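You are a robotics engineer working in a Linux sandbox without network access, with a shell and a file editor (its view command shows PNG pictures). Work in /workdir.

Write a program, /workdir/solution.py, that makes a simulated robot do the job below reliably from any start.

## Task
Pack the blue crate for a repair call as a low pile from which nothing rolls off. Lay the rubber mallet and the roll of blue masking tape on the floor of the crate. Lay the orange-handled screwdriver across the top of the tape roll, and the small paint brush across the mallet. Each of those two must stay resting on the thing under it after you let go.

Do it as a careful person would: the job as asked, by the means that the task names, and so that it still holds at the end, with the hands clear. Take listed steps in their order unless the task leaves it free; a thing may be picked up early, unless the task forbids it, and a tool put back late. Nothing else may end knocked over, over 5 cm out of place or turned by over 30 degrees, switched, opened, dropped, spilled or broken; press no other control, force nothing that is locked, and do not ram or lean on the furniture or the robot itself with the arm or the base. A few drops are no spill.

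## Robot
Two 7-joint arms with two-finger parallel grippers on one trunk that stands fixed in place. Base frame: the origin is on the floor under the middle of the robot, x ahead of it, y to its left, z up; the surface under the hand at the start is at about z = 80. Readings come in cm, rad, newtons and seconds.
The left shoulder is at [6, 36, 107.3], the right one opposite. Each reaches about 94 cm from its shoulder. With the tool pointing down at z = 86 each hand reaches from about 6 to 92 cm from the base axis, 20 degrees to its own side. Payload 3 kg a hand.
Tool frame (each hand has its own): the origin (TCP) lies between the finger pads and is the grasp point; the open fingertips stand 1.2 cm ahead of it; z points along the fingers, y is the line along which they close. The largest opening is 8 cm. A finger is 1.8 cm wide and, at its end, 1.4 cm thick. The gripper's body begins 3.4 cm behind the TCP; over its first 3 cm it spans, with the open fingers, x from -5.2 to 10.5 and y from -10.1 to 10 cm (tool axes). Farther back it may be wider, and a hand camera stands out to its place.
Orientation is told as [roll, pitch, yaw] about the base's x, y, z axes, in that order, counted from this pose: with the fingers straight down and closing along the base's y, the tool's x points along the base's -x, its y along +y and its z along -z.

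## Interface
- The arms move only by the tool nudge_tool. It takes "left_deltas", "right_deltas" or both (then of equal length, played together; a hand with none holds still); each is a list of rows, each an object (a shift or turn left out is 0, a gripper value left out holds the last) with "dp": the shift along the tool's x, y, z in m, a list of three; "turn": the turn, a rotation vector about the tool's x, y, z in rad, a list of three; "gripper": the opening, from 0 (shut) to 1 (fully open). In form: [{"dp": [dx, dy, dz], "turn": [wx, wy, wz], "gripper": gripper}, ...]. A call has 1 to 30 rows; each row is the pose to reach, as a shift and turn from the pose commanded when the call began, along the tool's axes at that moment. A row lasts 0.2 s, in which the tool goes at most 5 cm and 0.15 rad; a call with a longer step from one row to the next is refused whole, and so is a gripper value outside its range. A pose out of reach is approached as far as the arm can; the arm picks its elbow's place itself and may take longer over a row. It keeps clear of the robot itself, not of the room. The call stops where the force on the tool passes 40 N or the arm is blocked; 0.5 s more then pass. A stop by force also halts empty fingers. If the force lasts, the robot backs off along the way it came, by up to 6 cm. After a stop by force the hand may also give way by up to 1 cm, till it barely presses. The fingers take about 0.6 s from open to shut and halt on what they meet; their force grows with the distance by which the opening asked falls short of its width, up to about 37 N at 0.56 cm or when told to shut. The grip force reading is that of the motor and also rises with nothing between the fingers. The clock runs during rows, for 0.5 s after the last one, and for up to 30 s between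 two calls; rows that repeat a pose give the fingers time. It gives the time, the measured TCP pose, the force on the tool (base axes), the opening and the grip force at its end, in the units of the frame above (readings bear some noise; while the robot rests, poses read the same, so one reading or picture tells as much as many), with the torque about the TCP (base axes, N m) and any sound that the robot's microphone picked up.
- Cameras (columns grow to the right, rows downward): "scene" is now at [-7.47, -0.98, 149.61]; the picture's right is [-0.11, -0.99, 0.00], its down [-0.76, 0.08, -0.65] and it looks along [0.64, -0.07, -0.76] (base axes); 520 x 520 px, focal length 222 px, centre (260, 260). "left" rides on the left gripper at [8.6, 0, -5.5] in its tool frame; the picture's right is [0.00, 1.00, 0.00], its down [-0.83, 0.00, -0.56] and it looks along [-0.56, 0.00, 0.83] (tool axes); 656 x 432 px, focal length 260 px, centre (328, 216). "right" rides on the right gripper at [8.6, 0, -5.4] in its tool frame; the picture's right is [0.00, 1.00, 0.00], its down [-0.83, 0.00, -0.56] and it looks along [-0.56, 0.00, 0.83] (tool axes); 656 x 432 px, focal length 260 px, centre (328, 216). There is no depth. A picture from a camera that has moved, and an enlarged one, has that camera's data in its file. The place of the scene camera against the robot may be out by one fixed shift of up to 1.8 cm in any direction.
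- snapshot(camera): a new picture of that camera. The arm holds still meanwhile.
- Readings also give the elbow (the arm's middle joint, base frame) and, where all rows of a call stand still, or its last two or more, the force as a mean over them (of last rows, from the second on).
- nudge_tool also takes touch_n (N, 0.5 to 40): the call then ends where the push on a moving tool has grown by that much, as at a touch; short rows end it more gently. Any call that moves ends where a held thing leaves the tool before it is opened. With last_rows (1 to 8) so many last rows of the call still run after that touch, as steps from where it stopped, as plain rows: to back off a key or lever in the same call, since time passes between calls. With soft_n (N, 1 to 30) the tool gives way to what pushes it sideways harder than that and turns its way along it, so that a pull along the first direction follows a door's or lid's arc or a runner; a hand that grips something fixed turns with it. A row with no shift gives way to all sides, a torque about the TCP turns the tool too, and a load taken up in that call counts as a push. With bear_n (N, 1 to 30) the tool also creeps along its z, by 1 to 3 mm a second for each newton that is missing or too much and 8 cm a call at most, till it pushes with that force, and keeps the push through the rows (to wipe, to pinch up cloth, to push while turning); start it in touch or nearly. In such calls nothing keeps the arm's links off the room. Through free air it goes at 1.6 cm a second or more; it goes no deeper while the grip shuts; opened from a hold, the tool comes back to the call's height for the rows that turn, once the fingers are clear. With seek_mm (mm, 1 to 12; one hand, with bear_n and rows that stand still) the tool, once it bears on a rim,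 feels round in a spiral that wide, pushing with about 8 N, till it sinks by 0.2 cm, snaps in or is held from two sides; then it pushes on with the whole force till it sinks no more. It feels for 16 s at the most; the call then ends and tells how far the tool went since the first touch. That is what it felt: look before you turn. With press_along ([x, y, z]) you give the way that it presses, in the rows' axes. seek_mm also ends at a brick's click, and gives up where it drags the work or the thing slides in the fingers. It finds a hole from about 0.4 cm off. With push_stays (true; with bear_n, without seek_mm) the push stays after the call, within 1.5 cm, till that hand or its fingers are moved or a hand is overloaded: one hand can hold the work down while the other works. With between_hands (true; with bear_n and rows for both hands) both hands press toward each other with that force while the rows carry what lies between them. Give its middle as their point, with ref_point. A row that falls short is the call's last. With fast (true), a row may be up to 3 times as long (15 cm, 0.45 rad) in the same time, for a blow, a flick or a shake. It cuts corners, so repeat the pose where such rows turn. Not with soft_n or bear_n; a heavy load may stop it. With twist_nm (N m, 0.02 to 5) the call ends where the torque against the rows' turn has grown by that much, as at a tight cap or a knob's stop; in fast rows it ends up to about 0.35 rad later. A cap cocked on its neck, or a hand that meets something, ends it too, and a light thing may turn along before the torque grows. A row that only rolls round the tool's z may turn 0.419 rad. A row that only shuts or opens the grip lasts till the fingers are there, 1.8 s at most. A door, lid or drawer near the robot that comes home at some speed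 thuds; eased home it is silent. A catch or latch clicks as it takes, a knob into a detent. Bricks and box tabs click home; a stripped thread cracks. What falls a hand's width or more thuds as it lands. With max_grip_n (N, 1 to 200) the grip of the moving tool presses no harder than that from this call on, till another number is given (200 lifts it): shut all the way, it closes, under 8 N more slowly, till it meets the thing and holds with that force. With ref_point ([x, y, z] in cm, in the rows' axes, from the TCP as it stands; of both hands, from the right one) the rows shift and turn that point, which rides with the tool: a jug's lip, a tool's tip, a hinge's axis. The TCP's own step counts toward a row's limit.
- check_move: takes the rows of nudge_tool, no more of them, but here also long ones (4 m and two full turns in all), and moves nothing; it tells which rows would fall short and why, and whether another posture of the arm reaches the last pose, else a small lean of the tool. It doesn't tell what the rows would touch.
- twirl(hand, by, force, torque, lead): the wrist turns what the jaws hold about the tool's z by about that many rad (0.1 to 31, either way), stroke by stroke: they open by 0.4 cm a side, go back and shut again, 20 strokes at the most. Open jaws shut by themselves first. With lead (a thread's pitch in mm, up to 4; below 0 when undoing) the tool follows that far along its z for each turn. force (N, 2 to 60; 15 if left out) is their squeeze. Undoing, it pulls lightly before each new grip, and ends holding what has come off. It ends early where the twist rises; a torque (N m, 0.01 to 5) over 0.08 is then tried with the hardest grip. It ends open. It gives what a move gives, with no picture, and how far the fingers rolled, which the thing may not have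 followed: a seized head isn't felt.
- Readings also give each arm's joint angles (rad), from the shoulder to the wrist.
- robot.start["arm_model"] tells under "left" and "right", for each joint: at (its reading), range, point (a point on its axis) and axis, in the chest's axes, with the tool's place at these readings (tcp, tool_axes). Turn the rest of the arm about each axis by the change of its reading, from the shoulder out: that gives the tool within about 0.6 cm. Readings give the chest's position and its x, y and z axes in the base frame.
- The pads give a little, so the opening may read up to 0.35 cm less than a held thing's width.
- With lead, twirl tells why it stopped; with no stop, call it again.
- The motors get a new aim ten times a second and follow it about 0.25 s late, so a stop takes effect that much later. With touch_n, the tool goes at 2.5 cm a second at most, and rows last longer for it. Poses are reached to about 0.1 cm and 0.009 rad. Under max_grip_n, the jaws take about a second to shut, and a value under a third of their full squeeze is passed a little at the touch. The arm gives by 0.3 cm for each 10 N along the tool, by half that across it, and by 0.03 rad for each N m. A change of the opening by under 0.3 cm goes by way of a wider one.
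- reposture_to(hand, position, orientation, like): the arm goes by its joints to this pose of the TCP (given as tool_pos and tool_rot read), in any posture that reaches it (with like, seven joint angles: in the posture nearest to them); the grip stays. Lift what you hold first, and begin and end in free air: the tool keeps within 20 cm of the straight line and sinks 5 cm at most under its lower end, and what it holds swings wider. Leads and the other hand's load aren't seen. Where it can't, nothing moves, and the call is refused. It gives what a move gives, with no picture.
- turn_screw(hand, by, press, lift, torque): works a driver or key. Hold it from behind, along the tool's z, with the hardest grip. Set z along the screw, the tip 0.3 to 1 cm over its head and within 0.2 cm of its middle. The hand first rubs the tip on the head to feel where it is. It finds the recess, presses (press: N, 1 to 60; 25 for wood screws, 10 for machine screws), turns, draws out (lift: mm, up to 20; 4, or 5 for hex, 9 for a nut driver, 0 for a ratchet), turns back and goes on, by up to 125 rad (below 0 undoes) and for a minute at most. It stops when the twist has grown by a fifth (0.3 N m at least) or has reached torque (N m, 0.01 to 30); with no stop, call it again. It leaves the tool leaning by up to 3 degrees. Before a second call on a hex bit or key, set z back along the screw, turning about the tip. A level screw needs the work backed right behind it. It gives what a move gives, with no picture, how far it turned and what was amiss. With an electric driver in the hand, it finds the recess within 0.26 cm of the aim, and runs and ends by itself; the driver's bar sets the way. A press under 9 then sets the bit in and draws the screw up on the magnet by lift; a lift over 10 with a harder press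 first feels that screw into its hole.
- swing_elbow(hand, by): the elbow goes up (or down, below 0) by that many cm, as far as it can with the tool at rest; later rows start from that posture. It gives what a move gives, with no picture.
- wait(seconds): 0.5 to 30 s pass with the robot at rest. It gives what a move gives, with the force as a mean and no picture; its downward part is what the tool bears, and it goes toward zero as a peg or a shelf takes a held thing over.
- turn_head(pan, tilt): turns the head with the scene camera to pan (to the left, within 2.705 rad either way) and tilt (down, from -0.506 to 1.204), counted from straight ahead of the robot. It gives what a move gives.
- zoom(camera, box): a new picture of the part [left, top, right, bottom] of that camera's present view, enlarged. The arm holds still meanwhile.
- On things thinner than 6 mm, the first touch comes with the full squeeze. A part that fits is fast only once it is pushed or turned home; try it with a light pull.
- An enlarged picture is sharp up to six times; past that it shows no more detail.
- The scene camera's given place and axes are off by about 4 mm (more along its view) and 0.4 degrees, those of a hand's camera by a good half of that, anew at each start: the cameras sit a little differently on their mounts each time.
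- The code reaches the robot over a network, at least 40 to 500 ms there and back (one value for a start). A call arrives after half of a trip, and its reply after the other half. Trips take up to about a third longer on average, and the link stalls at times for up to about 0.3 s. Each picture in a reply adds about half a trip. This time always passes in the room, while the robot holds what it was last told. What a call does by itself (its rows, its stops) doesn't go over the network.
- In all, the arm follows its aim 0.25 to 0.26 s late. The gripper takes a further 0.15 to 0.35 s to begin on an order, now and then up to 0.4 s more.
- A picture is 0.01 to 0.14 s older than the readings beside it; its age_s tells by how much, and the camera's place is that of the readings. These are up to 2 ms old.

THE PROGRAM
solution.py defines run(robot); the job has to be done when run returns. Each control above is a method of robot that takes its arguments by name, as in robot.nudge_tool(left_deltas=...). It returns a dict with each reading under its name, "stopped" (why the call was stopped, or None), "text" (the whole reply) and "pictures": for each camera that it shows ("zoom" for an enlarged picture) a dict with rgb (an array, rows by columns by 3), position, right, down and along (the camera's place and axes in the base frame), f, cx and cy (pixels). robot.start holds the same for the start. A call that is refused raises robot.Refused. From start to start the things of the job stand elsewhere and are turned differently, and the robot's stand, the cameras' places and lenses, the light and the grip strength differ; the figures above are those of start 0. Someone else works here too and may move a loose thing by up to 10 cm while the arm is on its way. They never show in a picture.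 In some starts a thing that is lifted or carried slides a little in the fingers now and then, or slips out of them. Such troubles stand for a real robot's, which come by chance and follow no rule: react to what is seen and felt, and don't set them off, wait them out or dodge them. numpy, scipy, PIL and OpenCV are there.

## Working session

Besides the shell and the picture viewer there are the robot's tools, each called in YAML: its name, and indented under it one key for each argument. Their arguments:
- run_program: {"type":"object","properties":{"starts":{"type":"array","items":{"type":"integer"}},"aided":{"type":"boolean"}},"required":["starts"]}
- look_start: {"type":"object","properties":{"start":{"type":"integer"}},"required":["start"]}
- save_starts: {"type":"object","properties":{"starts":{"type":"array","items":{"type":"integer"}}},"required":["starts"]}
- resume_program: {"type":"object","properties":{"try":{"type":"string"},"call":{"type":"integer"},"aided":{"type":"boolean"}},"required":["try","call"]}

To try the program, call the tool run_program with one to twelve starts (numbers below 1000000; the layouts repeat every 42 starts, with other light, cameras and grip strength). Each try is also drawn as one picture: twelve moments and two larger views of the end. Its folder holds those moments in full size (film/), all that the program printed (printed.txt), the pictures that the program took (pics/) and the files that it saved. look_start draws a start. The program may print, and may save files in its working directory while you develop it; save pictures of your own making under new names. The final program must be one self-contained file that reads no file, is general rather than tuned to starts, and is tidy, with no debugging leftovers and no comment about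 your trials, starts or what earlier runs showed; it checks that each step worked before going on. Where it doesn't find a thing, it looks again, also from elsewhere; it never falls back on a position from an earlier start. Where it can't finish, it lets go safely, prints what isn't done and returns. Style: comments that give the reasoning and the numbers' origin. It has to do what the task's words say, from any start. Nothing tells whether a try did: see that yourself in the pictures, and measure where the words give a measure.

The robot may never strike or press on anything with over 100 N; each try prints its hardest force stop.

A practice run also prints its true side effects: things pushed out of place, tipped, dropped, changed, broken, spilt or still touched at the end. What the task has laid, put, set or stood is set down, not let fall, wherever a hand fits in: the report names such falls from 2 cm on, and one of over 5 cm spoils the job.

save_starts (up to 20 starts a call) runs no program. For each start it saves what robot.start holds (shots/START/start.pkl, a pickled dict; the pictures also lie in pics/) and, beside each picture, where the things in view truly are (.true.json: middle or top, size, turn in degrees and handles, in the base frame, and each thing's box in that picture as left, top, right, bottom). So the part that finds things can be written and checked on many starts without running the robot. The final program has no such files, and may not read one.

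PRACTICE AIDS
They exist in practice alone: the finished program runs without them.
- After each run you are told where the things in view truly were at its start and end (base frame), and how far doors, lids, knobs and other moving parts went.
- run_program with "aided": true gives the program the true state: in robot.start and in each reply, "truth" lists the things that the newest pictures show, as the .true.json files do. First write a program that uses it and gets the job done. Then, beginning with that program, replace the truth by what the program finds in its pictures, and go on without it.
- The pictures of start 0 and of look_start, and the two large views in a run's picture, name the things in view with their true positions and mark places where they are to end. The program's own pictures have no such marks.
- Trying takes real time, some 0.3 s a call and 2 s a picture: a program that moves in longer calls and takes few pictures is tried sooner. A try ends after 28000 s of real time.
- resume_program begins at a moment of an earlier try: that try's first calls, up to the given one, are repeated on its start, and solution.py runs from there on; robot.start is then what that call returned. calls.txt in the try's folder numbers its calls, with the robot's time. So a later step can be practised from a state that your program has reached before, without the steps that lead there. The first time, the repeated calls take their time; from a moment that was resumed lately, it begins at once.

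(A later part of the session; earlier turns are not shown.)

View /workdir/runs/040_start109/film.png

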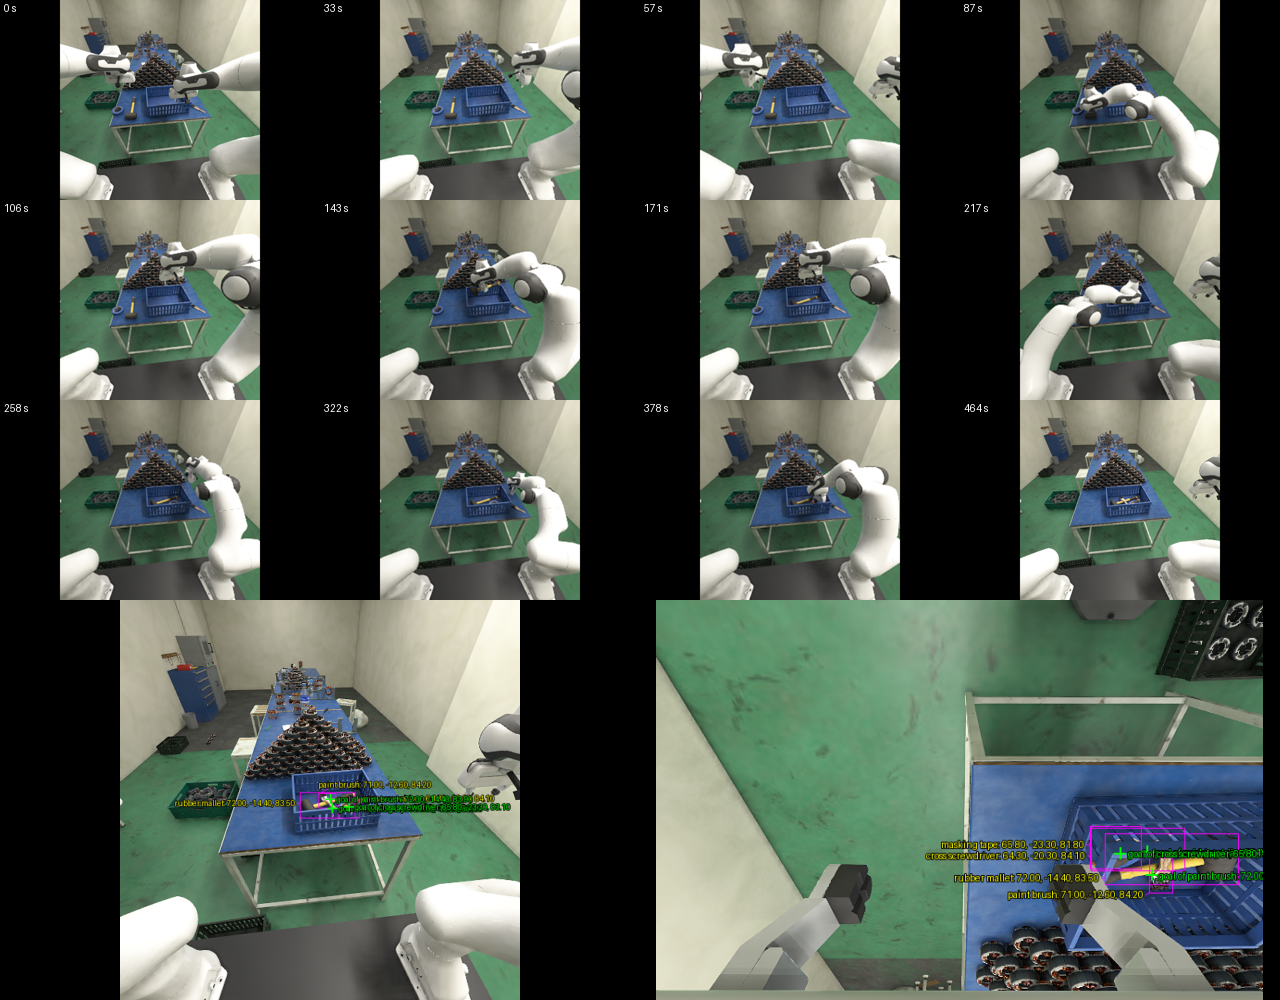

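View /workdir/runs/040_start129/film.png

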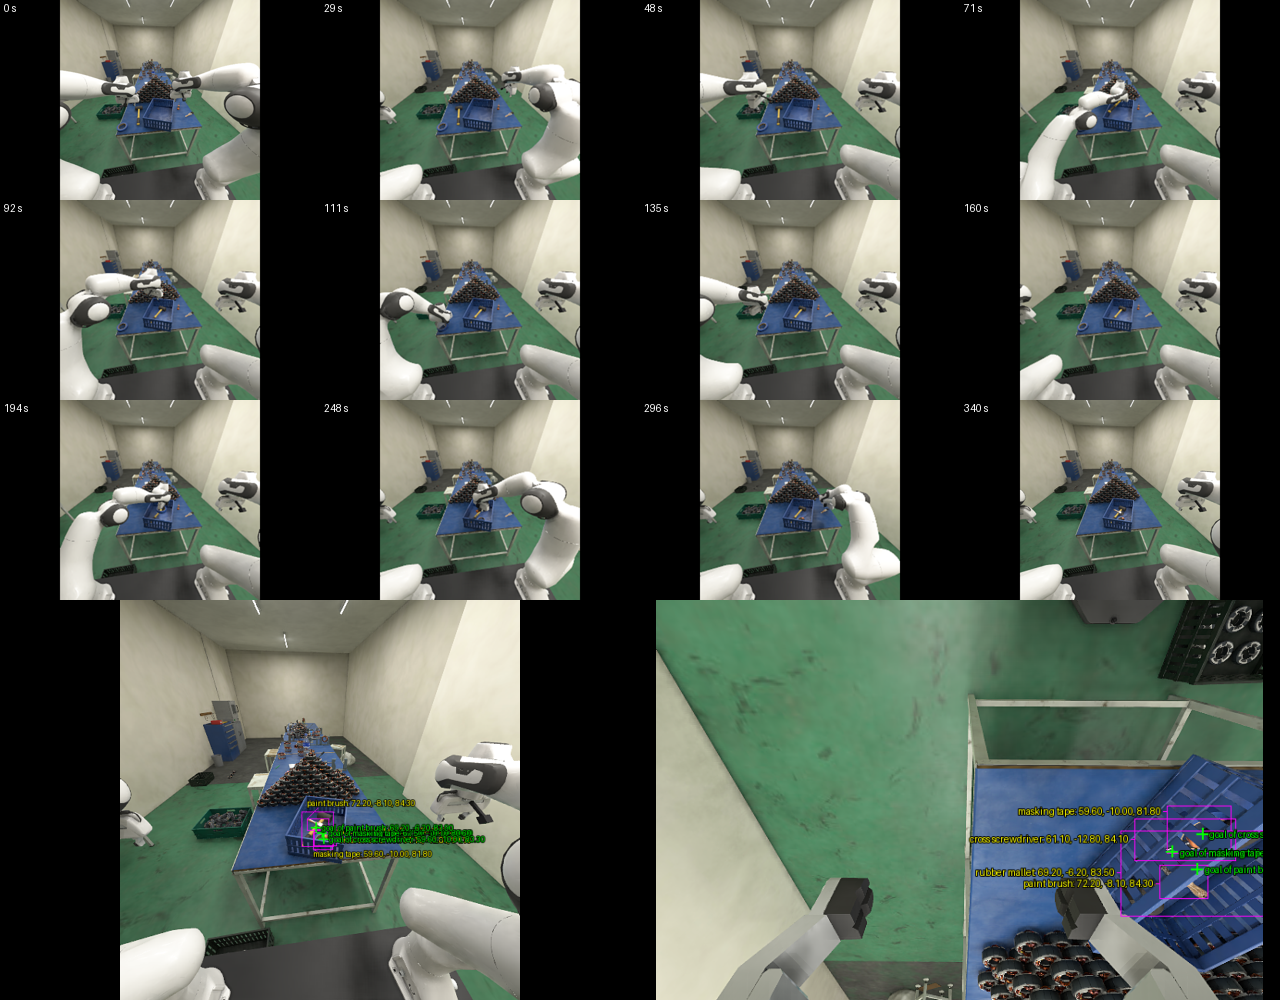

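```bash
cd /workdir; sed -n 1,520p solution.py
```

```text
"""Pack the crate: mallet and tape on its floor, screwdriver across the tape, brush across the mallet.

Lengths are in cm and angles in rad; a pose is a 4 x 4 matrix. Everything is found with the hand
cameras by fitting the things' shapes to the colours seen. Every carry is planned against the
arm's reach and the room, felt for with the wrist, and checked in a picture afterwards.
"""
import contextlib
import copy
import itertools
from collections import namedtuple

import cv2
import numpy as np
from scipy import ndimage
from scipy.spatial.transform import Rotation

# ------------------------------------------------------------------------------------ geometry

TABLE_Z = 80.0
FLOOR_Z = 80.6                          # the crate's floor
RIM_Z = 95.0                            # the crate measures 40 x 30 x 15
CRATE_HALF = np.array([20.0, 15.0])
CRATE_CORNERS = np.array([(u, v, 0.0) for u in (-20.0, 20.0) for v in (-15.0, 15.0)])
RIM_OUTER = np.array([19.65, 14.75])    # half sizes of the rim's light top face, as pictured
RIM_INNER = np.array([18.7, 13.8])
DOWN = np.diag([-1.0, 1.0, -1.0, 1.0])  # the tool's axes at zero roll, pitch and yaw


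def pose(x=0.0, y=0.0, z=0.0, yaw=0.0, pitch=0.0, roll=0.0):
    """One pose, or a stack of them if the arguments are arrays. Pitch lowers the +x end."""
    x, y, z, yaw, pitch, roll = np.broadcast_arrays(x, y, z, yaw, pitch, roll)
    out = np.tile(np.eye(4), (x.size, 1, 1))
    out[:, :3, :3] = Rotation.from_euler('xyz', np.c_[roll.ravel(), pitch.ravel(), yaw.ravel()]).as_matrix()
    out[:, :3, 3] = np.c_[x.ravel(), y.ravel(), z.ravel()]
    return out.reshape(x.shape + (4, 4))


def combos(*values):
    """All combinations of the values, as one array for each argument."""
    return [v.ravel() for v in np.meshgrid(*values, indexing='ij')]


def around(count):
    """So many angles, spread evenly over a full turn."""
    return np.arange(count) * 2 * np.pi / count


def inverse(frame):
    return np.linalg.inv(frame)


def apply(frame, points):
    """Points (M, 3) given in the frame, or in each of a stack of frames, in the outer frame."""
    return np.asarray(points, float) @ np.swapaxes(frame[..., :3, :3], -1, -2) + frame[..., None, :3, 3]


def shifted(frame, shift):
    out = frame.copy()
    out[..., :3, 3] += shift
    return out


def raised(frame, height):
    return shifted(frame, (0, 0, height))


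def unit(v):
    return v / np.maximum(np.linalg.norm(v, axis=-1, keepdims=True), 1e-9)


def wrap(angle):
    return (angle + np.pi) % (2 * np.pi) - np.pi


def yaw_of(frame):
    return np.arctan2(frame[..., 1, 0], frame[..., 0, 0])


def pitch_of(frame):
    return -np.arcsin(np.clip(frame[..., 2, 0], -1, 1))


def tilt_of(frame):
    return np.arccos(np.clip(np.abs(frame[..., 2, 2]), 0, 1))


def gap(a, b):
    """Level distance between two poses."""
    return np.linalg.norm(a[..., :2, 3] - b[..., :2, 3], axis=-1)


def distance(a, b):
    return np.linalg.norm(a[..., :3, 3] - b[..., :3, 3], axis=-1)


def angle_between(a, b):
    return np.arccos(np.clip((np.sum(a[..., :3, :3] * b[..., :3, :3], axis=(-1, -2)) - 1) / 2, -1, 1))


def blend(a, b, shares):
    """Poses on the straight way from a to b."""
    out = np.tile(a, (len(shares), 1, 1))
    turn = Rotation.from_matrix(a[:3, :3].T @ b[:3, :3]).as_rotvec()
    out[:, :3, :3] = a[:3, :3] @ Rotation.from_rotvec(np.outer(shares, turn)).as_matrix()
    return shifted(out, np.outer(shares, b[:3, 3] - a[:3, 3]))


def corners(xs, ys, zs):
    return np.array(list(itertools.product(xs, ys, zs)), float)


# -------------------------------------------------------------------------------------- things

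# BACK is the blue of table and crate, SOLID any other colour, SHINY whatever bare metal may mirror.
BACK, DARK, PALE, YELLOW, ORANGE, SOLID, SHINY, ANY = range(8)


def rod(*stations, half_thickness=None):
    """Corner points of a convex piece along x from (x, half width) pairs; round unless flattened."""
    angles = around(16)
    return np.array([(x, w * np.cos(a), (half_thickness or w) * np.sin(a)) for x, w in stations for a in angles])


def disc(radius, z):
    angles = around(36)
    return np.c_[radius * np.cos(angles), radius * np.sin(angles), np.full(36, z)]


class Thing:
    """A thing of the job: its shape and colours, measured in enlarged pictures, and where it is.

    Its frame sits on its long axis at half its length, with x toward the head, tip or bristles.
    """
    name = ''
    pieces = ()        # (colour, corner points) of convex pieces
    key = 0.0          # x of a boldly coloured spot on the axis, from which a search starts
    sure = 0.62        # a fit this good is not matched by the stators and clutter around
    height = 0.0       # of the frame over a flat surface that the thing lies on
    pitch = 0.0        # with which it lies there
    balance = 0.0      # x of its centre of mass
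    bars = ()          # its plan as round-ended bars: (one end, other end, radius, top)
    bulky = 0          # so many of the first bars are in the way even of the hand that holds it
    holds = ()         # (x, y, z, yaw of the hand, width, cost); no cost: fit for dragging only
    rolls = (0.0,)     # sideways leans of the hand with which it can be held
    tips = (0.0, -0.5, 0.5, -1.0, 1.0)  # rolls at which it may come to lie against something
    same = pose()[None]  # turns that leave it as it is
    slide = 1.5        # how far it is taken to slide in the fingers, if a picture says so
    spots = ()         # (x, y, top, half width) where a fingertip may stroke it
    rub = 0.0, 4.0     # x of the middle of its friction on the table, and how widely that is spread
    foot = None        # x and radius of the end on which it stands if it falls across the rim
    stroke_n = 4.0     # press with which the pads' friction drags it
    touch_n = 3.0      # push that tells that it is down

    def __init__(self):
        self.pose = None
        self.support = None  # the thing that it is to rest on
        balls = np.array([(*centre, 0.0, radius, top) for a, b, radius, top in self.bars
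                          for centre in np.linspace(a, b, int(np.hypot(*np.subtract(a, b)) / 1.5) + 2)])
        self.balls, self.radii = balls[:, :3], balls[:, 3]
        self.underside = np.concatenate([ball[:3] + disc(ball[3], -ball[4])[::4] for ball in balls])

    def lying(self, x, y, yaw, surface=TABLE_Z):
        return pose(x, y, surface + self.height, yaw, self.pitch)

    def lowest(self, where):
        return apply(where, np.concatenate([piece for _, piece in self.pieces]))[..., 2].min(-1)

    def tipped(self, where):
        """The pose, and the same rolled up against something to either side, its lowest point staying."""
        poses = where @ pose(roll=self.tips)
        return shifted(poses, np.outer(self.lowest(where) - self.lowest(poses), (0, 0, 1)))

    def heading(self, where):
        return yaw_of(where)

    def moved_from(self, before):
        """The level shift and turn that lead from an earlier pose to the present one."""
        return (pose(*self.pose[:2, 3], 0, self.heading(self.pose))
                @ inverse(pose(*before[:2, 3], 0, self.heading(before))))

    def astray(self, where):
        """The farthest that any part of it lies from where this pose would have it."""
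        points = apply(where, self.balls)
        return np.linalg.norm(apply(self.moved_from(where), points) - points, axis=1).max()


class Mallet(Thing):
    name = 'mallet'
    pieces = ((DARK, rod((-5.05, 2.5), (-4.6, 2.8), (0, 2.9), (4.6, 2.8), (5.05, 2.5))[:, [1, 0, 2]] + [13.1, 0, 0]),
              *((colour, rod(*stations) * [1, 1, 0.8]) for colour, *stations in (  # the handle is oval
                  (YELLOW, (-2.8, 1.2), (10.25, 1.2)),
                  (YELLOW, (-6.4, 1.35), (-4.0, 1.42), (-2.8, 1.2)),
                  (DARK, (-15.0, 1.6), (-6.4, 1.4)),
                  (ANY, (-15.95, 1.2), (-15.0, 1.6)))))
    key, height, pitch, balance = 3.0, 2.1, -0.06, 8.6
    bars = (((11.7, -3.8), (11.7, 3.8), 1.5, 2.6), ((14.5, -3.8), (14.5, 3.8), 1.5, 2.6),
            ((-14.5, 0), (-4, 0), 1.5, 1.3), ((-2.5, 0), (10, 0), 1.4, 1.0))
    bulky = 2
    # It is held by the shaft next to the head, near its centre of mass, best with the camera
    # over the handle. Beside a wall it can still be dragged by the head.
    holds = ((7.5, 0, 0.3, 0, 2.4, 0.0), (7.5, 0, 0.3, np.pi, 2.4, 1.5),
             (6.2, 0, 0.3, 0, 2.4, 0.7), (6.2, 0, 0.3, np.pi, 2.4, 2.0),
             *((13.1, y, 0.5, yaw, 5.7, None) for y in (-3.2, 3.2) for yaw in (-np.pi / 2, np.pi / 2)))
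    rolls = (-0.24, -0.12, 0.0, 0.12, 0.24)
    tips = np.linspace(-1.5, 1.5, 9)
    slide = 0.1  # the fingers hide its head, so a picture cannot tell
    spots = (7.5, 0, 1.0, 1.2), (0, 0, 1.0, 1.2), (-9, 0, 1.2, 1.5), (-13.5, 0, 1.3, 1.6)
    rub, stroke_n = (8.6, 7.0), 10.0
    foot = 13.1, 2.9

    def tipped(self, where):
        """The end of its handle stays down as its head rolls up, at the most onto its face."""
        rise = np.maximum(2.9, 5.05 * np.abs(np.sin(self.tips)) + 2.5 * np.cos(self.tips))  # of the head's middle
        poses = pose(*apply(where, [(-15.0, 0, 0)])[0], yaw_of(where), (1.25 - rise) / 28.1, self.tips) @ pose(15.0)
        return np.r_[where[None], poses]


class Tape(Thing):
    name = 'tape'
    # The tape is as blue as the table, so only the top of its card core is looked for.
    pieces = ((ANY, disc(3.8, 1.3)), (SOLID, disc(4.15, 1.25)))
    key, height, sure = 3.97, 1.25, 0.82
    bars = (((0, 0), (0, 0), 5.6, 1.25),)
    holds = ((0, 4.7, 0.3, 0, 1.8, 0.0), (0, 4.7, 0.3, np.pi, 1.8, 0.0))  # too wide to span: pinched by its wall
    same = pose(yaw=around(24))
    spots = tuple((x, y, 1.25, 0.9) for x, y, _ in disc(4.7, 0)[::3])

    def heading(self, where):
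        return 0.0


class Screwdriver(Thing):
    name = 'screwdriver'
    pieces = ((ORANGE, rod((-10.2, 0.6), (-9.7, 1.3), (-8.6, 1.65))),
              (DARK, rod((-8.6, 1.65), (-6.0, 1.7), (-2.4, 1.25))),
              (ORANGE, rod((-2.4, 1.25), (-0.6, 1.3), (0.0, 0.9))),
              (SOLID, rod((0.0, 0.3), (9.5, 0.3), (10.2, 0.1))))
    key, height, pitch, balance = -5.5, 1.3, 0.04, -2.2
    bars = (((-8.6, 0), (-1.5, 0), 1.7, 1.7), ((0, 0), (10, 0), 0.3, 0.3))
    holds = tuple((x, 0, z, yaw, width, cost) for yaw in (0, np.pi) for x, z, width, cost in (
        (-5.0, 0.4, 3.2, 0.0), (-7.0, 0.4, 3.3, 1.5), (-1.3, 0.3, 2.6, 1.5),
        *((x, 0.3, 0.55, cost) for x in (1.8, 4.5, 7.5) for cost in (None, 3.0 + x / 2))))
    tips, same = (0.0,), pose(roll=np.linspace(-0.16, 0.16, 5))
    spots = (-4.5, 0, 1.55, 1.6), (-7.0, 0, 1.6, 1.7), (3.5, 0, 0.3, 0.3), (7.0, 0, 0.3, 0.3)
    rub = -5.0, 4.0
    foot = -8.6, 1.6


class Brush(Thing):
    name = 'brush'
    pieces = ((PALE, rod((-7.7, 0.25), (-7.2, 0.78), (-5.8, 1.04), (-2.2, 0.72), half_thickness=0.45)),
              (PALE, rod((-2.2, 0.68), (-0.1, 1.42), (1.25, 1.68), half_thickness=0.45)),
              (SHINY, rod((1.25, 1.72), (3.9, 1.72), half_thickness=0.55)),
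              (DARK, rod((3.9, 1.7), (7.6, 1.8), half_thickness=0.5)))
    key, height, balance = 5.7, 0.6, 0.48  # on the mallet it stays level within 0.3 cm of this
    bars = (((-6.7, 0), (0, 0), 1.0, 0.6), ((1.0, 0), (6.3, 0), 1.85, 0.6))
    holds = tuple((x, 0, 0.85, yaw, width, cost) for yaw in (0, np.pi)
                  for x, width, cost in ((2.5, 3.5, 0.0), (-5.2, 2.0, 3.0)))
    spots = (0.5, 0, 0.5, 1.6), (2.5, 0, 0.6, 1.7), (-5.2, 0, 0.45, 1.0), (5.5, 0, 0.5, 1.8)
    touch_n = 1.5


# -------------------------------------------------------------------------------------- vision

def soft(value, width):
    return 0.5 + 0.5 * np.tanh(value / width)


def colour_cast(picture):
    """By how much (log of red over blue) the table looks warmer than usual, or None if little of it shows."""
    r, g, b = np.asarray(picture['rgb'], float)[::4, ::4].reshape(-1, 3).T
    blue = (b > r + 15) & (b > g + 8) & (b > 70)
    # Its blue measures -0.81 in neutral light. Some of any difference is sheen, so not all of it counts.
    return 0.8 * (np.median(np.log((r[blue] + 1) / b[blue])) + 0.81) if blue.mean() > 0.07 else None


class View:
    """A hand camera's picture as soft colour classes, with the hand itself masked out."""

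    def __init__(self, picture, tool, opening, cast=0.0, mounting=(0.0, 0.0)):
        self.eye = picture['position'] + tool[:3, :2] @ mounting
        self.axes = np.array([picture['right'], picture['down'], picture['along']], float)
        self.f = picture['f']
        self.centre = np.array([picture['cx'], picture['cy']]) - 0.5  # array indices are pixel middles
        rgb = picture['rgb'] * np.exp([-cast / 2, 0.0, cast / 2])
        r, g, b = cv2.split(cv2.GaussianBlur(rgb.astype(np.float32), (0, 0), 0.6))
        self.shade = np.log(g + 10)
        # Warmth reads about -0.3 on blue (and on the green floor, by the second term), 0 on black,
        # 0.15 on wood and 0.3 on yellow and orange, whatever the brightness; limits lie halfway.
        green = np.maximum(0, g - np.maximum(r, b)) / (g + 10)
        warmth = (r - b) / (r + b + 20) - green
        solid = soft(warmth + 0.12, 0.07)
        self.blue = (1 - solid) * (green < 0.05) * soft(b - 75, 15)  # lit blue: table, crate and tape
        light = np.maximum(soft(g - 135, 30), soft(warmth - 0.13, 0.05))
        vivid = soft(warmth - 0.18, 0.06)
        red = soft((r - g) / (r + g + 20) - 0.11, 0.04)
        self.classes = np.stack([1 - solid, solid * (1 - light), solid * light,
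                                 vivid * (1 - red), vivid * red, solid, soft(0.09 - warmth, 0.06), 0.5 + 0 * solid])
        a = opening / 2
        finger = np.r_[corners((-1.05, 1.05), (a - 0.15, a + 1.6), (1.35, -0.8)),
                       corners((-1.4, 1.4), (a + 0.1, a + 3.1), (-3.6,))]
        mask = np.ones(r.shape, np.uint8)
        for piece in (finger, finger * [1, -1, 1], corners((-5.2, 2.3), (-10.1, 10.1), (-3.4,))):
            hull = cv2.convexHull(self.project(apply(tool, piece)).astype(np.int32))
            cv2.fillConvexPoly(mask, hull, 0)
        mask[[0, 1, -2, -1], :] = mask[:, [0, 1, -2, -1]] = 0  # what falls outside is clipped to the border
        self.open = mask.astype(np.float32)

    def project(self, points):
        q = (points - self.eye) @ self.axes.T
        return self.centre + self.f * q[..., :2] / np.maximum(q[..., 2:], 1.0)  # a held tip may be behind the lens

    def pixels(self, points):
        """Row and column for each point, kept inside the picture."""
        at = self.project(points)
        return np.clip(at[..., 1], 0, self.open.shape[0] - 1), np.clip(at[..., 0], 0, self.open.shape[1] - 1)

    def sample(self, image, points):
        """The image, and whether the room is in view there, at a grid of points."""
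        row, col = (v.astype(np.float32) for v in self.pixels(points))
        return cv2.remap(image, col, row, cv2.INTER_LINEAR), cv2.remap(self.open, col, row, cv2.INTER_LINEAR) > 0.99


class Outline:
    """The borders between a thing's colours as seen from `eye`, all in the thing's frame."""

    def __init__(self, thing, eye, spacing=0.35):
        self.eye = eye
        self.cones = []  # nearest piece last, so that it covers the others
        points, normals, inside = [], [], []
        for colour, piece in sorted(thing.pieces, key=lambda p: -np.linalg.norm(p[1].mean(0) - eye)):
            ahead = unit(piece.mean(0) - eye)
            side = unit(np.cross(ahead, [0.6, 0.8, 0.05]))
            rays = piece - eye
            flat = rays @ np.array([side, np.cross(ahead, side)]).T / np.maximum(rays @ ahead, 0.1)[:, None]
            start = piece[cv2.convexHull(flat.astype(np.float32), returnPoints=False)[:, 0]]
            end = np.roll(start, -1, axis=0)
            planes = unit(np.cross(start - eye, end - eye))
            planes *= -np.sign(planes @ ahead)[:, None]
            self.cones.append((colour, planes))
            walked = np.r_[0, np.cumsum(np.linalg.norm(end - start, axis=1))]
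            along = np.arange(spacing / 2, walked[-1], spacing)
            edge = np.searchsorted(walked, along) - 1
            points.append(start[edge] + unit(end - start)[edge] * (along - walked[edge])[:, None])
            normals.append(planes[edge])
            inside.append(np.full(len(edge), colour))
        points, normals, inside = map(np.concatenate, (points, normals, inside))
        outside = self.colour_at(points + 0.15 * normals)
        keep = (self.colour_at(points - 0.15 * normals) == inside) & (outside != inside)
        keep &= (inside != ANY) & (outside != ANY) & (inside != SHINY) & ((inside != SOLID) | (outside == BACK))
        self.points, self.normals, self.inside, self.outside = points[keep], normals[keep], inside[keep], outside[keep]

    def colour_at(self, points):
        colour = np.full(len(points), BACK)
        for piece_colour, planes in self.cones:
            colour[((points - self.eye) @ planes.T).max(1) < 0] = piece_colour
        return colour

    def probes(self, stride):
        """Points on both sides of the borders, the colour due at each, and weights that sum to 1."""
        points = np.concatenate([(self.points + d * self.normals)[k % stride::stride]
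                                 for k, d in enumerate((-0.7, -0.17, 0.35, 0.8))])
        colour = self.colour_at(points)
        points, colour = points[colour != ANY], colour[colour != ANY]
        weight = 1 / np.sqrt(np.bincount(colour)[colour])  # small coloured parts tell the most
        back = (colour == BACK) | (colour == SHINY)
        weight[back] *= weight[~back].sum() / (weight[back].sum() + 1e-9)  # so that bare table scores nothing
        return points, colour, weight / (weight.sum() + 1e-9)


def agreement(view, poses, probes):
    """For each pose: how well the colours fit (-1 to 1; unseen probes add 0) and the share in view."""
    points, colour, weight = probes
    scores, shares = [], []
    for chunk in np.array_split(poses, len(poses) // 1500 + 1):
        row, col = (np.rint(v).astype(np.intp) for v in view.pixels(apply(chunk, points)))
        seen = view.open[row, col]
        scores.append((seen * (2 * view.classes[colour, row, col] - 1)) @ weight)
        shares.append(seen @ weight)
    return np.concatenate(scores), np.concatenate(shares)


def outline_in(view, thing, where):
    return Outline(thing, apply(inverse(where), [view.eye])[0])


Fit = namedtuple('Fit', 'pose quality share')  # how well the part in view fits (up to 1); the share in view


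def fit_of(views, thing, where):
    """Two views disagree by the camera's own error, so then each may shift the thing by 0.25 cm."""
    play = corners((0, -0.25, 0.25), (0, -0.25, 0.25), (0,))[:1 if len(views) == 1 else 9]
    poses = shifted(np.tile(where, (len(play), 1, 1)), play)
    score = share = 0.0
    for view in views:
        scores, shares = agreement(view, poses, outline_in(view, thing, where).probes(1))
        score, share = score + scores.max(), share + shares[scores.argmax()]
    return Fit(where, score / max(share, 1e-3), share / len(views))


def without(view, things):
    """The view with those of the things masked out that it shows within about 1 cm of where they are thought
    to be, since parts of them could pass for another. Its list `present` leaves out those that it shows gone."""
    masked, cover = copy.copy(view), np.zeros(view.open.shape, np.uint8)
    masked.present, play = [], pose(*combos(*[np.linspace(-0.8, 0.8, 5)] * 2))
    for thing in things:
        fit = fit_of([view], thing, likeliest([view], thing, play @ thing.pose, 1, thing.pose)[0])
        if fit.quality > 0.3 or fit.share < 0.4:
            masked.present.append(thing)
        if fit.quality > 0.3 and not isinstance(thing, Tape):  # the tape's thin ring passes for nothing else
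            for _, piece in thing.pieces:
                points = apply(fit.pose, piece)
                hull = cv2.convexHull(view.project(points).astype(np.int32))
                margin = 0.6 * view.f / np.linalg.norm(points.mean(0) - view.eye)  # for the pose's error
                cv2.polylines(cv2.fillConvexPoly(cover, hull, 1), [hull], True, 1, int(2 * margin) + 1)
    masked.open = view.open * (1 - cv2.dilate(cover * (view.classes[SOLID] > 0.4), np.ones((3, 3))))
    return masked


def border_misses(view, thing, where, reach):
    """Points and normals of the outline, how far the nearest colour border is from each, and weights."""
    outline = outline_in(view, thing, where)
    offsets = np.arange(-reach - 0.3, reach + 0.31, 0.05)
    row, col = view.pixels(apply(where, outline.points[:, None] + offsets[:, None] * outline.normals[:, None]))
    inner, outer = (ndimage.map_coordinates(view.classes, [colour[:, None] + 0 * row, row, col], order=1)
                    for colour in (outline.inside, outline.outside))
    seen = ndimage.minimum_filter1d(view.open[row.astype(np.intp), col.astype(np.intp)], 9, axis=1)
    step = -seen * ndimage.gaussian_filter1d(inner - outer, 2.0, order=1, axis=1)
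    peak = np.argmax(step * np.exp(-0.5 * (offsets / reach) ** 2), axis=1)
    near = np.maximum(step, 0) * (np.abs(offsets - offsets[peak, None]) < 0.26)
    miss = near ** 2 @ offsets / ((near ** 2).sum(1) + 1e-9)
    # A clean border sums to 2. Neighbouring points share their errors, so each counts as good to 0.25 cm.
    weight = seen[:, len(offsets) // 2] * (near.sum(1) / 2 / 0.25) ** 2
    return outline.points, outline.normals, miss, weight


def refine(views, thing, where, prior, spread, pivot=(0.0, 0.0, 0.0)):
    """Slide the outline onto the colour borders near it (least squares, stray borders weighted down).

    `spread` tells how far the pose may be from `prior`: along, then about, the thing's x, y and z
    at its point `pivot`.
    """
    stiffness, centre = np.diag(np.asarray(spread, float) ** -2), pose(*pivot)
    for reach in (1.2, 0.8, 0.5, 0.5, 0.3, 0.3):
        borders = [border_misses(view, thing, where, reach) for view in views]
        points, normals, miss, trust = map(np.concatenate, zip(*borders))
        slope = np.c_[normals, np.cross(points - pivot, normals)]
        off = inverse(prior @ centre) @ where @ centre
        off = np.r_[off[:3, 3], Rotation.from_matrix(off[:3, :3]).as_rotvec()]
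        move = np.zeros(6)
        for scale in (reach / 2, reach / 3, reach / 4):
            weighted = slope.T * trust / (1 + ((miss - slope @ move) / scale) ** 2)
            move = np.linalg.solve(weighted @ slope + stiffness, weighted @ miss - stiffness @ off)
        where = where @ centre @ pose(*move[:3], *move[:2:-1]) @ inverse(centre)
    return fit_of(views, thing, where)


def merit(fit):
    return fit.quality * np.sqrt(fit.share)


def likeliest(views, thing, poses, count, about=None):
    """The few poses, not alike, that fit the colours best. The outline is that of the pose `about`
    which they lie around, or else that from above."""
    if not len(poses):
        return []
    score = 0
    for view in views:
        outline = Outline(thing, np.array([0, 0, 60.0])) if about is None else outline_in(view, thing, about)
        score = score + agreement(view, poses, outline.probes(4))[0]
    best = []
    for _ in range(count):
        best.append(poses[np.argmax(score)])
        score[(gap(poses, best[-1]) < 1.5) & (angle_between(poses, best[-1]) < 0.25)] = -np.inf
    return best


def occupied(view, spots, height):
    """Each of the spots over which the view is not blue at this height, once for every heading."""
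    row, col = (np.rint(v).astype(np.intp) for v in view.pixels(spots + [0, 0, height]))
    spots = spots[view.open[row, col] * view.classes[SOLID, row, col] > 0.3]
    index, yaw = combos(np.arange(len(spots)), around(60))
    return spots[index], yaw


def lying_at(view, thing, spots):
    """All ways in which the thing could lie flat with its key spot over one of the spots."""
    spots, yaw = occupied(view, spots, thing.height + 1.0)
    x, y, z = spots.T
    return thing.lying(x - thing.key * np.cos(yaw), y - thing.key * np.sin(yaw), yaw, z)


def perched_at(view, thing, spots, crate):
    """All ways in which the thing could lie on the crate's rim: balanced on a wall, or across a corner."""
    def inside_by(points):
        return (RIM_INNER + 0.5 - np.abs(apply(inverse(crate), points)[..., :2])).min(-1)

    poses = lying_at(view, thing, spots[np.abs(inside_by(spots)) < 10.0] * [1, 1, 0] + [0, 0, RIM_Z])
    depth = inside_by(apply(poses, [(thing.balance, 0, 0)]))[:, 0]
    return poses[(depth > -2.0) & (depth < 6.0)]


def leaning_at(view, thing, spots, crate):
    """All ways in which the thing could have its foot on one of the spots and lean on the crate."""
    foot, radius = thing.foot
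    feet, yaw = occupied(view, spots, radius)
    steps = np.arange(3.0, np.abs(thing.balls[:, 0] - foot).max() + 1.5, 0.25)
    plan = apply(inverse(crate) @ pose(*feet.T, yaw), np.outer(-np.sign(foot) * steps, (1, 0, 0)))
    wall = (np.abs(plan[..., :2]) < RIM_OUTER).all(-1) & (np.abs(plan[..., :2]) > RIM_INNER).any(-1)
    run = steps[wall.argmax(1)]
    # It lies on the rim, its axis about 1.5 cm higher, or if it is too short for that ends at the wall.
    slope = np.minimum(np.arctan2(RIM_Z + 1.5 - feet[:, 2] - radius, run), np.arccos(run / steps[-1]))
    return (raised(pose(*feet.T, yaw, np.sign(foot) * slope), radius) @ pose(-foot))[wall.any(1) & (slope > 0.15)]


def rim_scores(view, centre, yaw, span, cell):
    """How well the rim's eight edges fit changes of shade, for crate centres on a square grid."""
    margin = int(round(span / cell))
    half = np.rint((RIM_OUTER + 1.0) / cell).astype(int) + margin
    u, v = np.meshgrid(*(np.arange(-h, h + 1) * cell for h in half), indexing='ij')
```

```bash
cd /workdir; ls runs/040_start129; sed -n 45,110p runs/040_start129/calls.txt | cut -c1-260
```

```text
calls.txt
film
film.png
pics
printed.txt
solution.py
45 90.0 s snapshot
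46 92.2 s nudge_tool
47 92.3 s snapshot
48 96.2 s nudge_tool
49 97.6 s nudge_tool
50 97.7 s snapshot
51 98.6 s nudge_tool
52 104.5 s nudge_tool
53 104.6 s snapshot
54 106.1 s nudge_tool
55 108.6 s nudge_tool
56 110.5 s nudge_tool
57 112.5 s nudge_tool
58 113.3 s nudge_tool
59 115.3 s nudge_tool
60 117.4 s nudge_tool
61 122.0 s nudge_tool
62 122.8 s nudge_tool
63 126.1 s nudge_tool
64 126.2 s snapshot
65 130.6 s nudge_tool
66 134.8 s nudge_tool
67 136.2 s nudge_tool
68 136.2 s snapshot
69 137.1 s nudge_tool
70 142.9 s nudge_tool
71 142.9 s snapshot
72 144.4 s nudge_tool
73 147.2 s nudge_tool
74 148.4 s nudge_tool
75 150.4 s nudge_tool
76 151.1 s nudge_tool
77 153.1 s nudge_tool
78 155.3 s nudge_tool
79 159.7 s nudge_tool
80 160.5 s nudge_tool
81 164.4 s nudge_tool
82 164.5 s snapshot
83 169.5 s nudge_tool
84 173.8 s nudge_tool
85 175.0 s nudge_tool
86 175.1 s snapshot
87 175.9 s nudge_tool
88 181.7 s nudge_tool
89 181.8 s snapshot
90 183.2 s nudge_tool
91 185.8 s nudge_tool
92 187.6 s nudge_tool
93 189.8 s nudge_tool
94 189.9 s snapshot
95 193.8 s nudge_tool
96 193.8 s snapshot
97 194.7 s nudge_tool
98 201.1 s nudge_tool
99 201.3 s snapshot
100 202.6 s nudge_tool
101 205.0 s nudge_tool
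102 206.2 s nudge_tool
103 208.2 s nudge_tool
104 210.7 s nudge_tool
105 212.3 s nudge_tool
106 212.4 s snapshot
107 215.4 s nudge_tool
108 215.5 s snapshot
109 221.2 s nudge_tool
110 226.7 s nudge_tool
```

```bash
cd /workdir; wc -l dev/p*.py; sed -n 1,330p dev/p4_job.py
```

```text
   262 dev/p1_geom.py
   328 dev/p2_vision.py
   670 dev/p3_plan.py
   691 dev/p4_job.py
  1951 total
# -------------------------------------------------------------------------------------- moving

ELBOW_UP = [0.0, 0.0, 0.0, 2.0, 0.0, 1.0, 0.0]  # joint angles


class Arm:
    """One arm with its hand and camera."""

    def __init__(self, robot, side):
        self.robot, self.side = robot, side
        self.name = 'left' if side == 1 else 'right'
        self.thing = None  # what it holds,
        self.held = None   # the tool's pose in that thing's frame,
        self.width = 0.0   # how wide the thing is there,
        self.tries = 0     # and how often it has tried to put it aside
        self.casts = []    # of its camera's pictures so far
        self.mounting = np.zeros(2)  # by which its camera sits off its stated place, along the tool's x and y
        self.read(robot.start)

    def read(self, reply):
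        self.tool = pose(*reply[f'{self.name}_tool_pos'], *reply[f'{self.name}_tool_rot'][::-1]) @ DOWN
        self.opening = reply[f'{self.name}_opening']
        self.reply = reply

    def crooked(self):
        """Over many moves the elbow drifts sideways (joint 3), until the shoulder runs into its stop."""
        return abs(self.reply[f'{self.name}_joint angles'][2]) > 0.6

    def straighten(self):
        position, orientation = (self.reply[f'{self.name}_tool_{part}'] for part in ('pos', 'rot'))
        with contextlib.suppress(self.robot.Refused):  # then nothing has moved, and it works on as it is
            self.read(self.robot.reposture_to(hand=self.name, position=position, orientation=orientation,
                                              like=ELBOW_UP))

    def play(self, rows, **options):
        reply = self.robot.nudge_tool(**{f'{self.name}_deltas': rows}, **options)
        self.read(reply)
        return reply['stopped']

    def follow(self, path, step=3.0, **options):
        """Go through the poses in rows of at most `step` cm; returns why the arm stopped early, or None."""
        poses, last = [], self.tool
        for goal in path:
            count = max(distance(goal, last) / step, angle_between(goal, last) / min(0.12, 0.04 * step + 0.02))
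            if count > 0.5 or goal is path[-1] or len(path) == 1:
                poses += list(blend(last, goal, np.linspace(0, 1, int(count) + 2)[1:]))
                last = goal
        for first in range(0, len(poses), 30):
            if distance(poses[first], self.tool) > 4.9 or angle_between(poses[first], self.tool) > 0.148:
                return 'fell short'  # a row may not be longer than 5 cm and 0.15 rad
            moves = inverse(self.tool) @ np.array(poses[first:first + 30])
            shifts, turns = moves[:, :3, 3] / 100, Rotation.from_matrix(moves[:, :3, :3]).as_rotvec()
            rows = [{'dp': shift, 'turn': turn} for shift, turn in zip(shifts.tolist(), turns.tolist())]
            stopped = self.play(rows, **options)
            if stopped:
                return stopped
        return None

    def feel(self, goal, touch_n=4.0, step=0.5):
        """Go straight to the goal, slowly, unless something is touched; returns whether it was."""
        return bool(self.follow([goal], step, touch_n=touch_n))

    def grip(self, opening):
        self.play([{'gripper': float(np.clip(opening / 8.0, 0, 1))}])

    def holding(self):
        return abs(self.opening - self.width) < min(0.5 + 0.1 * self.width, 0.55 * self.width)

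    def let_go(self):
        self.grip(self.opening + RELEASE)
        self.thing = None

    def look(self):
        picture = self.robot.snapshot(camera=self.name)['pictures'][self.name]
        self.casts += filter(None, [colour_cast(picture)])
        return View(picture, self.tool, self.opening, np.mean(self.casts or [0.0]), self.mounting)


# ----------------------------------------------------------------------------------------- job

# How far a fit may stray from its first guess: along, then about, the thing's x, y and z.
LYING = (3.0, 3.0, 0.12, 0.02, 0.04, 0.4)
LOOSE = (3.0, 3.0, 0.8, 0.15, 0.3, 0.4)
LEANING = (0.5, 1.0, 0.3, 0.15, 0.05, 0.1)
RESTING = (3.0, 3.0, 0.2, 0.08, 0.3, 0.4)
MOST_MOVES = 40     # four will do if nothing goes wrong
MOST_SEARCHES = 8   # for one thing


class Setback(Exception):
    """A step did not work; the job looks again and plans anew."""


class Unfinished(Exception):
    """The job cannot be done."""


class Job:
    def __init__(self, robot):
        self.robot = robot
        self.arms = {side: Arm(robot, side) for side in SIDES}
        self.room = Room()
        self.side = -1  # of the arm at work
        self.mirror = None
        self.home = None  # where the crate stood at first
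        self.sake = None  # the thing for whose sake it was moved aside, unless it was knocked aside
        self.balance_point = Brush.balance
        self.laid = set()  # things last set down at their goal, not dropped there
        self.handled = set()
        self.refuted = {thing: [] for thing in self.room.things}  # poses at which a close look did not show it
        self.layings = dict.fromkeys(self.room.things, 0)
        self.searches = dict.fromkeys(self.room.things, 0)

    # ---- getting about

    def go(self, arm, path):
        stopped = arm.follow(path, 4.0)
        self.check_hold(arm)
        if stopped or distance(path[-1], arm.tool) > 2.5:
            raise self.failure(path[-1], f'the {arm.name} arm did not get where it was sent')

    def travel(self, arm, goal, exactly=True):
        """Take the empty hand through free air to the goal, or else to the nearest pose to it that is safe."""
        if arm.tool[2, 3] < HOVER_Z - 1.0:
            self.rise(arm)
        self.go(arm, [*self.room.free_path(arm.side, arm.tool, goal), *([goal] if exactly else [])])

    def carry(self, arm, tool):
        """Take the held thing to 5 cm over this tool pose, or as much higher as the way there demands."""
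        end = hover_over(raised(tool, 5.0), arm.tool[2, 3])
        path = self.room.free_path(arm.side, arm.tool, end, arm.thing, arm.held)
        self.go(arm, [hover_over(arm.tool, path[0, 2, 3]), *path, hover_over(tool, path[-1, 2, 3])])

    def rise(self, arm, height=HOVER_Z):
        """Straight up: gently while among the things, and no further if the hand catches on something."""
        clear = raised(arm.tool, 3.0)
        caught = arm.feel(clear, 12.0) or clear[2, 3] < height and arm.follow([hover_over(clear, height)], 1.5)
        self.check_hold(arm)
        if caught:
            raise Setback(f'the {arm.name} hand caught on something as it rose')

    def park(self, arm):
        """Beside the table, clear of the other arm's work."""
        spot = pose(36.0, 58.0 * arm.side, 114.0) @ DOWN
        if gap(arm.tool, spot) > 2.0:
            self.travel(arm, spot, exactly=False)
        if arm.crooked():
            arm.straighten()

    def take_arm(self, side):
        self.side = side
        self.park(self.arms[-side])
        if self.arms[side].crooked():
            self.park(self.arms[side])
        return self.arms[side]

    def check_hold(self, arm):
        if arm.thing is not None and not arm.holding():
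            thing, arm.thing = arm.thing, None
            thing.pose = None
            raise Setback(f'the {thing.name} slipped out of the fingers')

    # ---- seeing

    def survey(self):
        """Look at the table from high over its left, right and middle; find its edges, crate and things."""
        views = []
        for side, y in ((1, 30.0), (-1, -46.0)):
            arm = self.arms[side]
            arm.grip(8.0)
            self.travel(arm, pose(54.0, y, 118.0) @ DOWN)
            views.append(arm.look())
        room = self.room
        room.near, room.right, room.left, room.pile_front, room.pile_end = measure_table(*views)
        arm = self.take_arm(-1)
        middle = (room.near + room.pile_front) / 2 - 2.0, (room.right + room.left) / 2
        self.travel(arm, pose(middle[0] - 15.0, middle[1], 126.0) @ DOWN, exactly=False)
        views.append(arm.look())
        rough = fit_crate(views, pose(*middle, FLOOR_Z), np.radians(np.arange(0, 180, 1.5)), 26.0, 0.4)[0]
        room.crate = self.home = refine_crate(views, rough)
        for thing in room.things:
            fits = [fit for view in views for fit in self.search([self.unexplained(view, thing)], thing)]
            self.accept(thing, fits)

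    def calibrate(self, arm):
        """A camera may sit 0.6 cm off its stated place, which two views of a thing would take for a change of
        its height. Look at a thing from three sides and find the shift with which the views agree."""
        for thing in sorted(self.room.known(), key=lambda thing: gap(thing.pose, pose(62.0, 36.0 * arm.side)))[:2]:
            rows, places = [], []
            for turn in (-1.4, 0.0, 1.4):
                if self.track([self.look_down(arm, thing.pose, turn)], thing):
                    rows += list(np.c_[np.eye(2), -arm.tool[:2, :2]])
                    places += list(thing.pose[:2, 3])
            if len(rows) == 6:
                answer = np.linalg.lstsq(rows, places, rcond=None)[0]
                if np.abs(rows @ answer - places).max() < 0.25:  # or else someone has moved it meanwhile
                    thing.pose[:2, 3], arm.mounting = answer[:2], answer[2:]
                    return

    def recheck_crate(self, view):
        """From high over it: follow the crate if it has been moved, and what it holds with it."""
        room, before = self.room, self.room.crate
        still = fit_crate([view], before, np.radians([-1.5, 0, 1.5]), 1.2, 0.4)[1]
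        moved, score = fit_crate([view], before, np.radians(np.arange(-36, 37, 1.5)), 12.0, 0.4)
        if score > max(1.5 * still, 0.25):
            room.move_crate(refine_crate([view], moved))
        else:  # one view is no better than all those before it
            room.crate = blend(before, refine_crate([view], before), [0.5])[0]

    def unexplained(self, view, thing):
        return without(view, self.room.known(but=thing))

    def fit_near(self, views, thing, about):
        """The best fit close to this pose. On top of another thing it may have tipped."""
        if self.room.lies_flat(thing, about):
            flat = self.room.flat(thing, about)
            return refine(views, thing, flat, flat, LYING)
        x, y, yaw, pitch = combos(np.arange(-1.5, 1.6, 0.5), np.arange(-1.0, 1.1, 0.5), (-0.12, 0, 0.12),
                                  np.arange(-0.45, 0.46, 0.15))
        guesses = likeliest(views, thing, about @ pose(x, y, 0, yaw, pitch), 2, about)
        return max((refine(views, thing, guess, about, RESTING) for guess in guesses), key=merit)

    def fit_aslant(self, views, thing, about):
        """The best fit close to this pose, if the thing may lean on something."""
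        return max((refine(views, thing, guess, guess, LOOSE) for guess in thing.tipped(about)), key=merit)

    def search(self, views, thing, near=None):
        """Fits for the thing anywhere in the last view, or within 18 cm of the pose `near`."""
        room, view, fits = self.room, views[-1], []
        spots = room.spots(0.5, -3.0)
        if near is not None:
            spots = spots[np.linalg.norm(spots[:, :2] - apply(near, [(thing.key, 0, 0)])[:, :2], axis=1) < 18.0]
        for guess in likeliest([view], thing, lying_at(view, thing, spots), 3):
            fit = refine([view], thing, guess, guess, LYING)
            # If it lies on something it is nearer the camera, on the same line of sight.
            sight = view.eye - fit.pose[:3, 3]
            lift = room.rest(thing, fit.pose, view.present)[2, 3] - fit.pose[2, 3]
            rest = room.rest(thing, shifted(fit.pose, sight * lift / sight[2]), view.present)
            resting = fit if len(views) == 1 and room.lies_flat(thing, rest) else self.fit_near(views, thing, rest)
            beneath = len(views) == 1 and fit.quality > resting.quality + 0.15  # the other may be the one on top
            fits.append(fit if beneath else resting)
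        if thing in self.handled:  # it may have fallen onto the rim, or across it
            for guess in likeliest([view], thing, perched_at(view, thing, spots, room.crate), 2):
                fits.append(self.fit_near(views, thing, guess))
        if thing in self.handled and thing.foot:
            spots = spots[(spots[:, :2] - spots[:1, :2]) % 1.0 @ [1, 1] < 0.1]  # every cm will do
            for guess in likeliest([view], thing, leaning_at(view, thing, spots, room.crate), 2):
                fits.append(refine(views, thing, guess, guess, LEANING))
        return [fit for fit in fits if fit.share > 0.5 / len(views)]

    def accept(self, thing, fits, least=0.42):
        """Take the best fit as the thing's pose if it is good; in full view true things score 0.5 and more."""
        best = max(fits, key=merit, default=None)
        good = best is not None and best.quality > 0.45 and merit(best) > least
        if good:
            thing.pose = best.pose
        return good

    def track(self, views, thing):
        """Find the thing near where it is thought to be; returns False if the views show that it is gone."""
        views = [self.unexplained(view, thing) for view in views]
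        best = self.fit_near(views, thing, thing.pose)
        if best.share < (0.35 if best.quality > 0.62 else 0.15):  # too little is in view to know better
            return True
        if best.quality < 0.62:  # it may have been moved
            moved = [fit for fit in self.search(views, thing, thing.pose) if merit(fit) > max(merit(best) + 0.05, 0.42)]
            best = max([best] + moved, key=merit)
        # Or it may lean on something. The mallet's long handle fits fairly well even then.
        if best.quality < (0.8 if thing is self.room.mallet and thing not in self.laid else 0.62):
            aslant = self.fit_aslant(views, thing, best.pose)
            sunk = aslant.pose[2, 3] < self.room.rest(thing, aslant.pose, views[-1].present)[2, 3] - 0.7
            best = aslant if aslant.quality > best.quality + 0.12 and not sunk else best
        return self.accept(thing, [best], 0.28)

    def recheck(self, things, views):
        for thing in things:
            if not self.track(views, thing):
                thing.pose = None

    def look_down(self, arm, where, turn=0.0):
        """A picture of this place, with the camera toward the shoulder unless turned. From z = 112
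        the middle of the free view lies 7 cm past the hand."""
        bearing = np.arctan2(where[1, 3] - 36.0 * arm.side, where[0, 3] - 6.0)
        self.travel(arm, pose(*where[:2, 3], 112.0, bearing + turn) @ pose(-7.0) @ DOWN, exactly=False)
        return arm.look()

    def find(self, thing):
        """Look for a lost thing: first over the crate, then from all over the table."""
        room = self.room
        self.searches[thing] += 1
        if self.searches[thing] > MOST_SEARCHES:
            raise Unfinished(f'the {thing.name} cannot be got hold of')
        xs, ys = combos((room.near + 14.0, room.near + 36.0), np.linspace(room.right + 10.0, room.left - 10.0, 4))
        places = [room.crate] + sorted(pose(xs, ys), key=lambda p: min(gap(p, arm.tool) for arm in self.arms.values()))
        fits = []
        for turn in (0.0, -1.5):
            for place in places:
                arm = self.take_arm(1 if place[1, 3] > 5.0 else -1)
                arm.grip(8.0)
                view = self.look_down(arm, place, turn * arm.side)
                if place is places[0]:
                    self.recheck_crate(view)
                view = self.unexplained(view, thing)
                found = self.search([view], thing)
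                aslant = [self.fit_aslant([view], thing, fit.pose) for fit in found if fit.quality < 0.6]
                found += [fit for fit in aslant if thing.lowest(fit.pose) > room.surface(fit.pose) - 0.6]
                for fit in found:  # it must fit all the better where fits have proved false before
                    doubt = 0.15 * sum(gap(fit.pose, wrong) < 3.0 for wrong in self.refuted[thing])
                    fits.append(fit._replace(quality=fit.quality - doubt))
                if max(map(merit, fits), default=0) > thing.sure:
                    break
            if self.accept(thing, fits):
                return
        raise Unfinished(f'the {thing.name} is nowhere to be seen')

    def see_held(self, arm, view):
        """Measure how the thing sits in the fingers, where it may have slid, sunk or swung."""
        thing, last = arm.thing, arm.tool @ inverse(arm.held)
        sideways = np.linalg.norm(np.cross(unit(view.eye - arm.tool[:3, 3]), last[:3, 0]))
        slide = thing.slide * np.clip((sideways - 0.3) / 0.2, 0.1, 1.0)  # seen end-on, a slide does not show
        x, pitch = combos(np.linspace(-2, 2, 13) * slide, np.arange(-0.6, 0.61, 0.1))
        swings = last @ pose(*arm.held[:3, 3]) @ pose(x, pitch=pitch) @ pose(*-arm.held[:3, 3])
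        guess = likeliest([view], thing, swings, 1, last)[0]
        spread = (slide, 0.3, 1.0, 0.04, 0.2, 0.04)  # it can only move in the plane of the pads
        stayed, slid = (refine([view], thing, p, p, spread, (inverse(p) @ arm.tool)[:3, 3]) for p in (last, guess))
        fit = slid if slid.quality > stayed.quality + 0.15 else stayed
        thing.pose = fit.pose if fit.quality > thing.sure - 0.2 else last  # seen edge-on, the tape's ring fits anywhere
        arm.held = inverse(thing.pose) @ arm.tool

    # ---- handling
```

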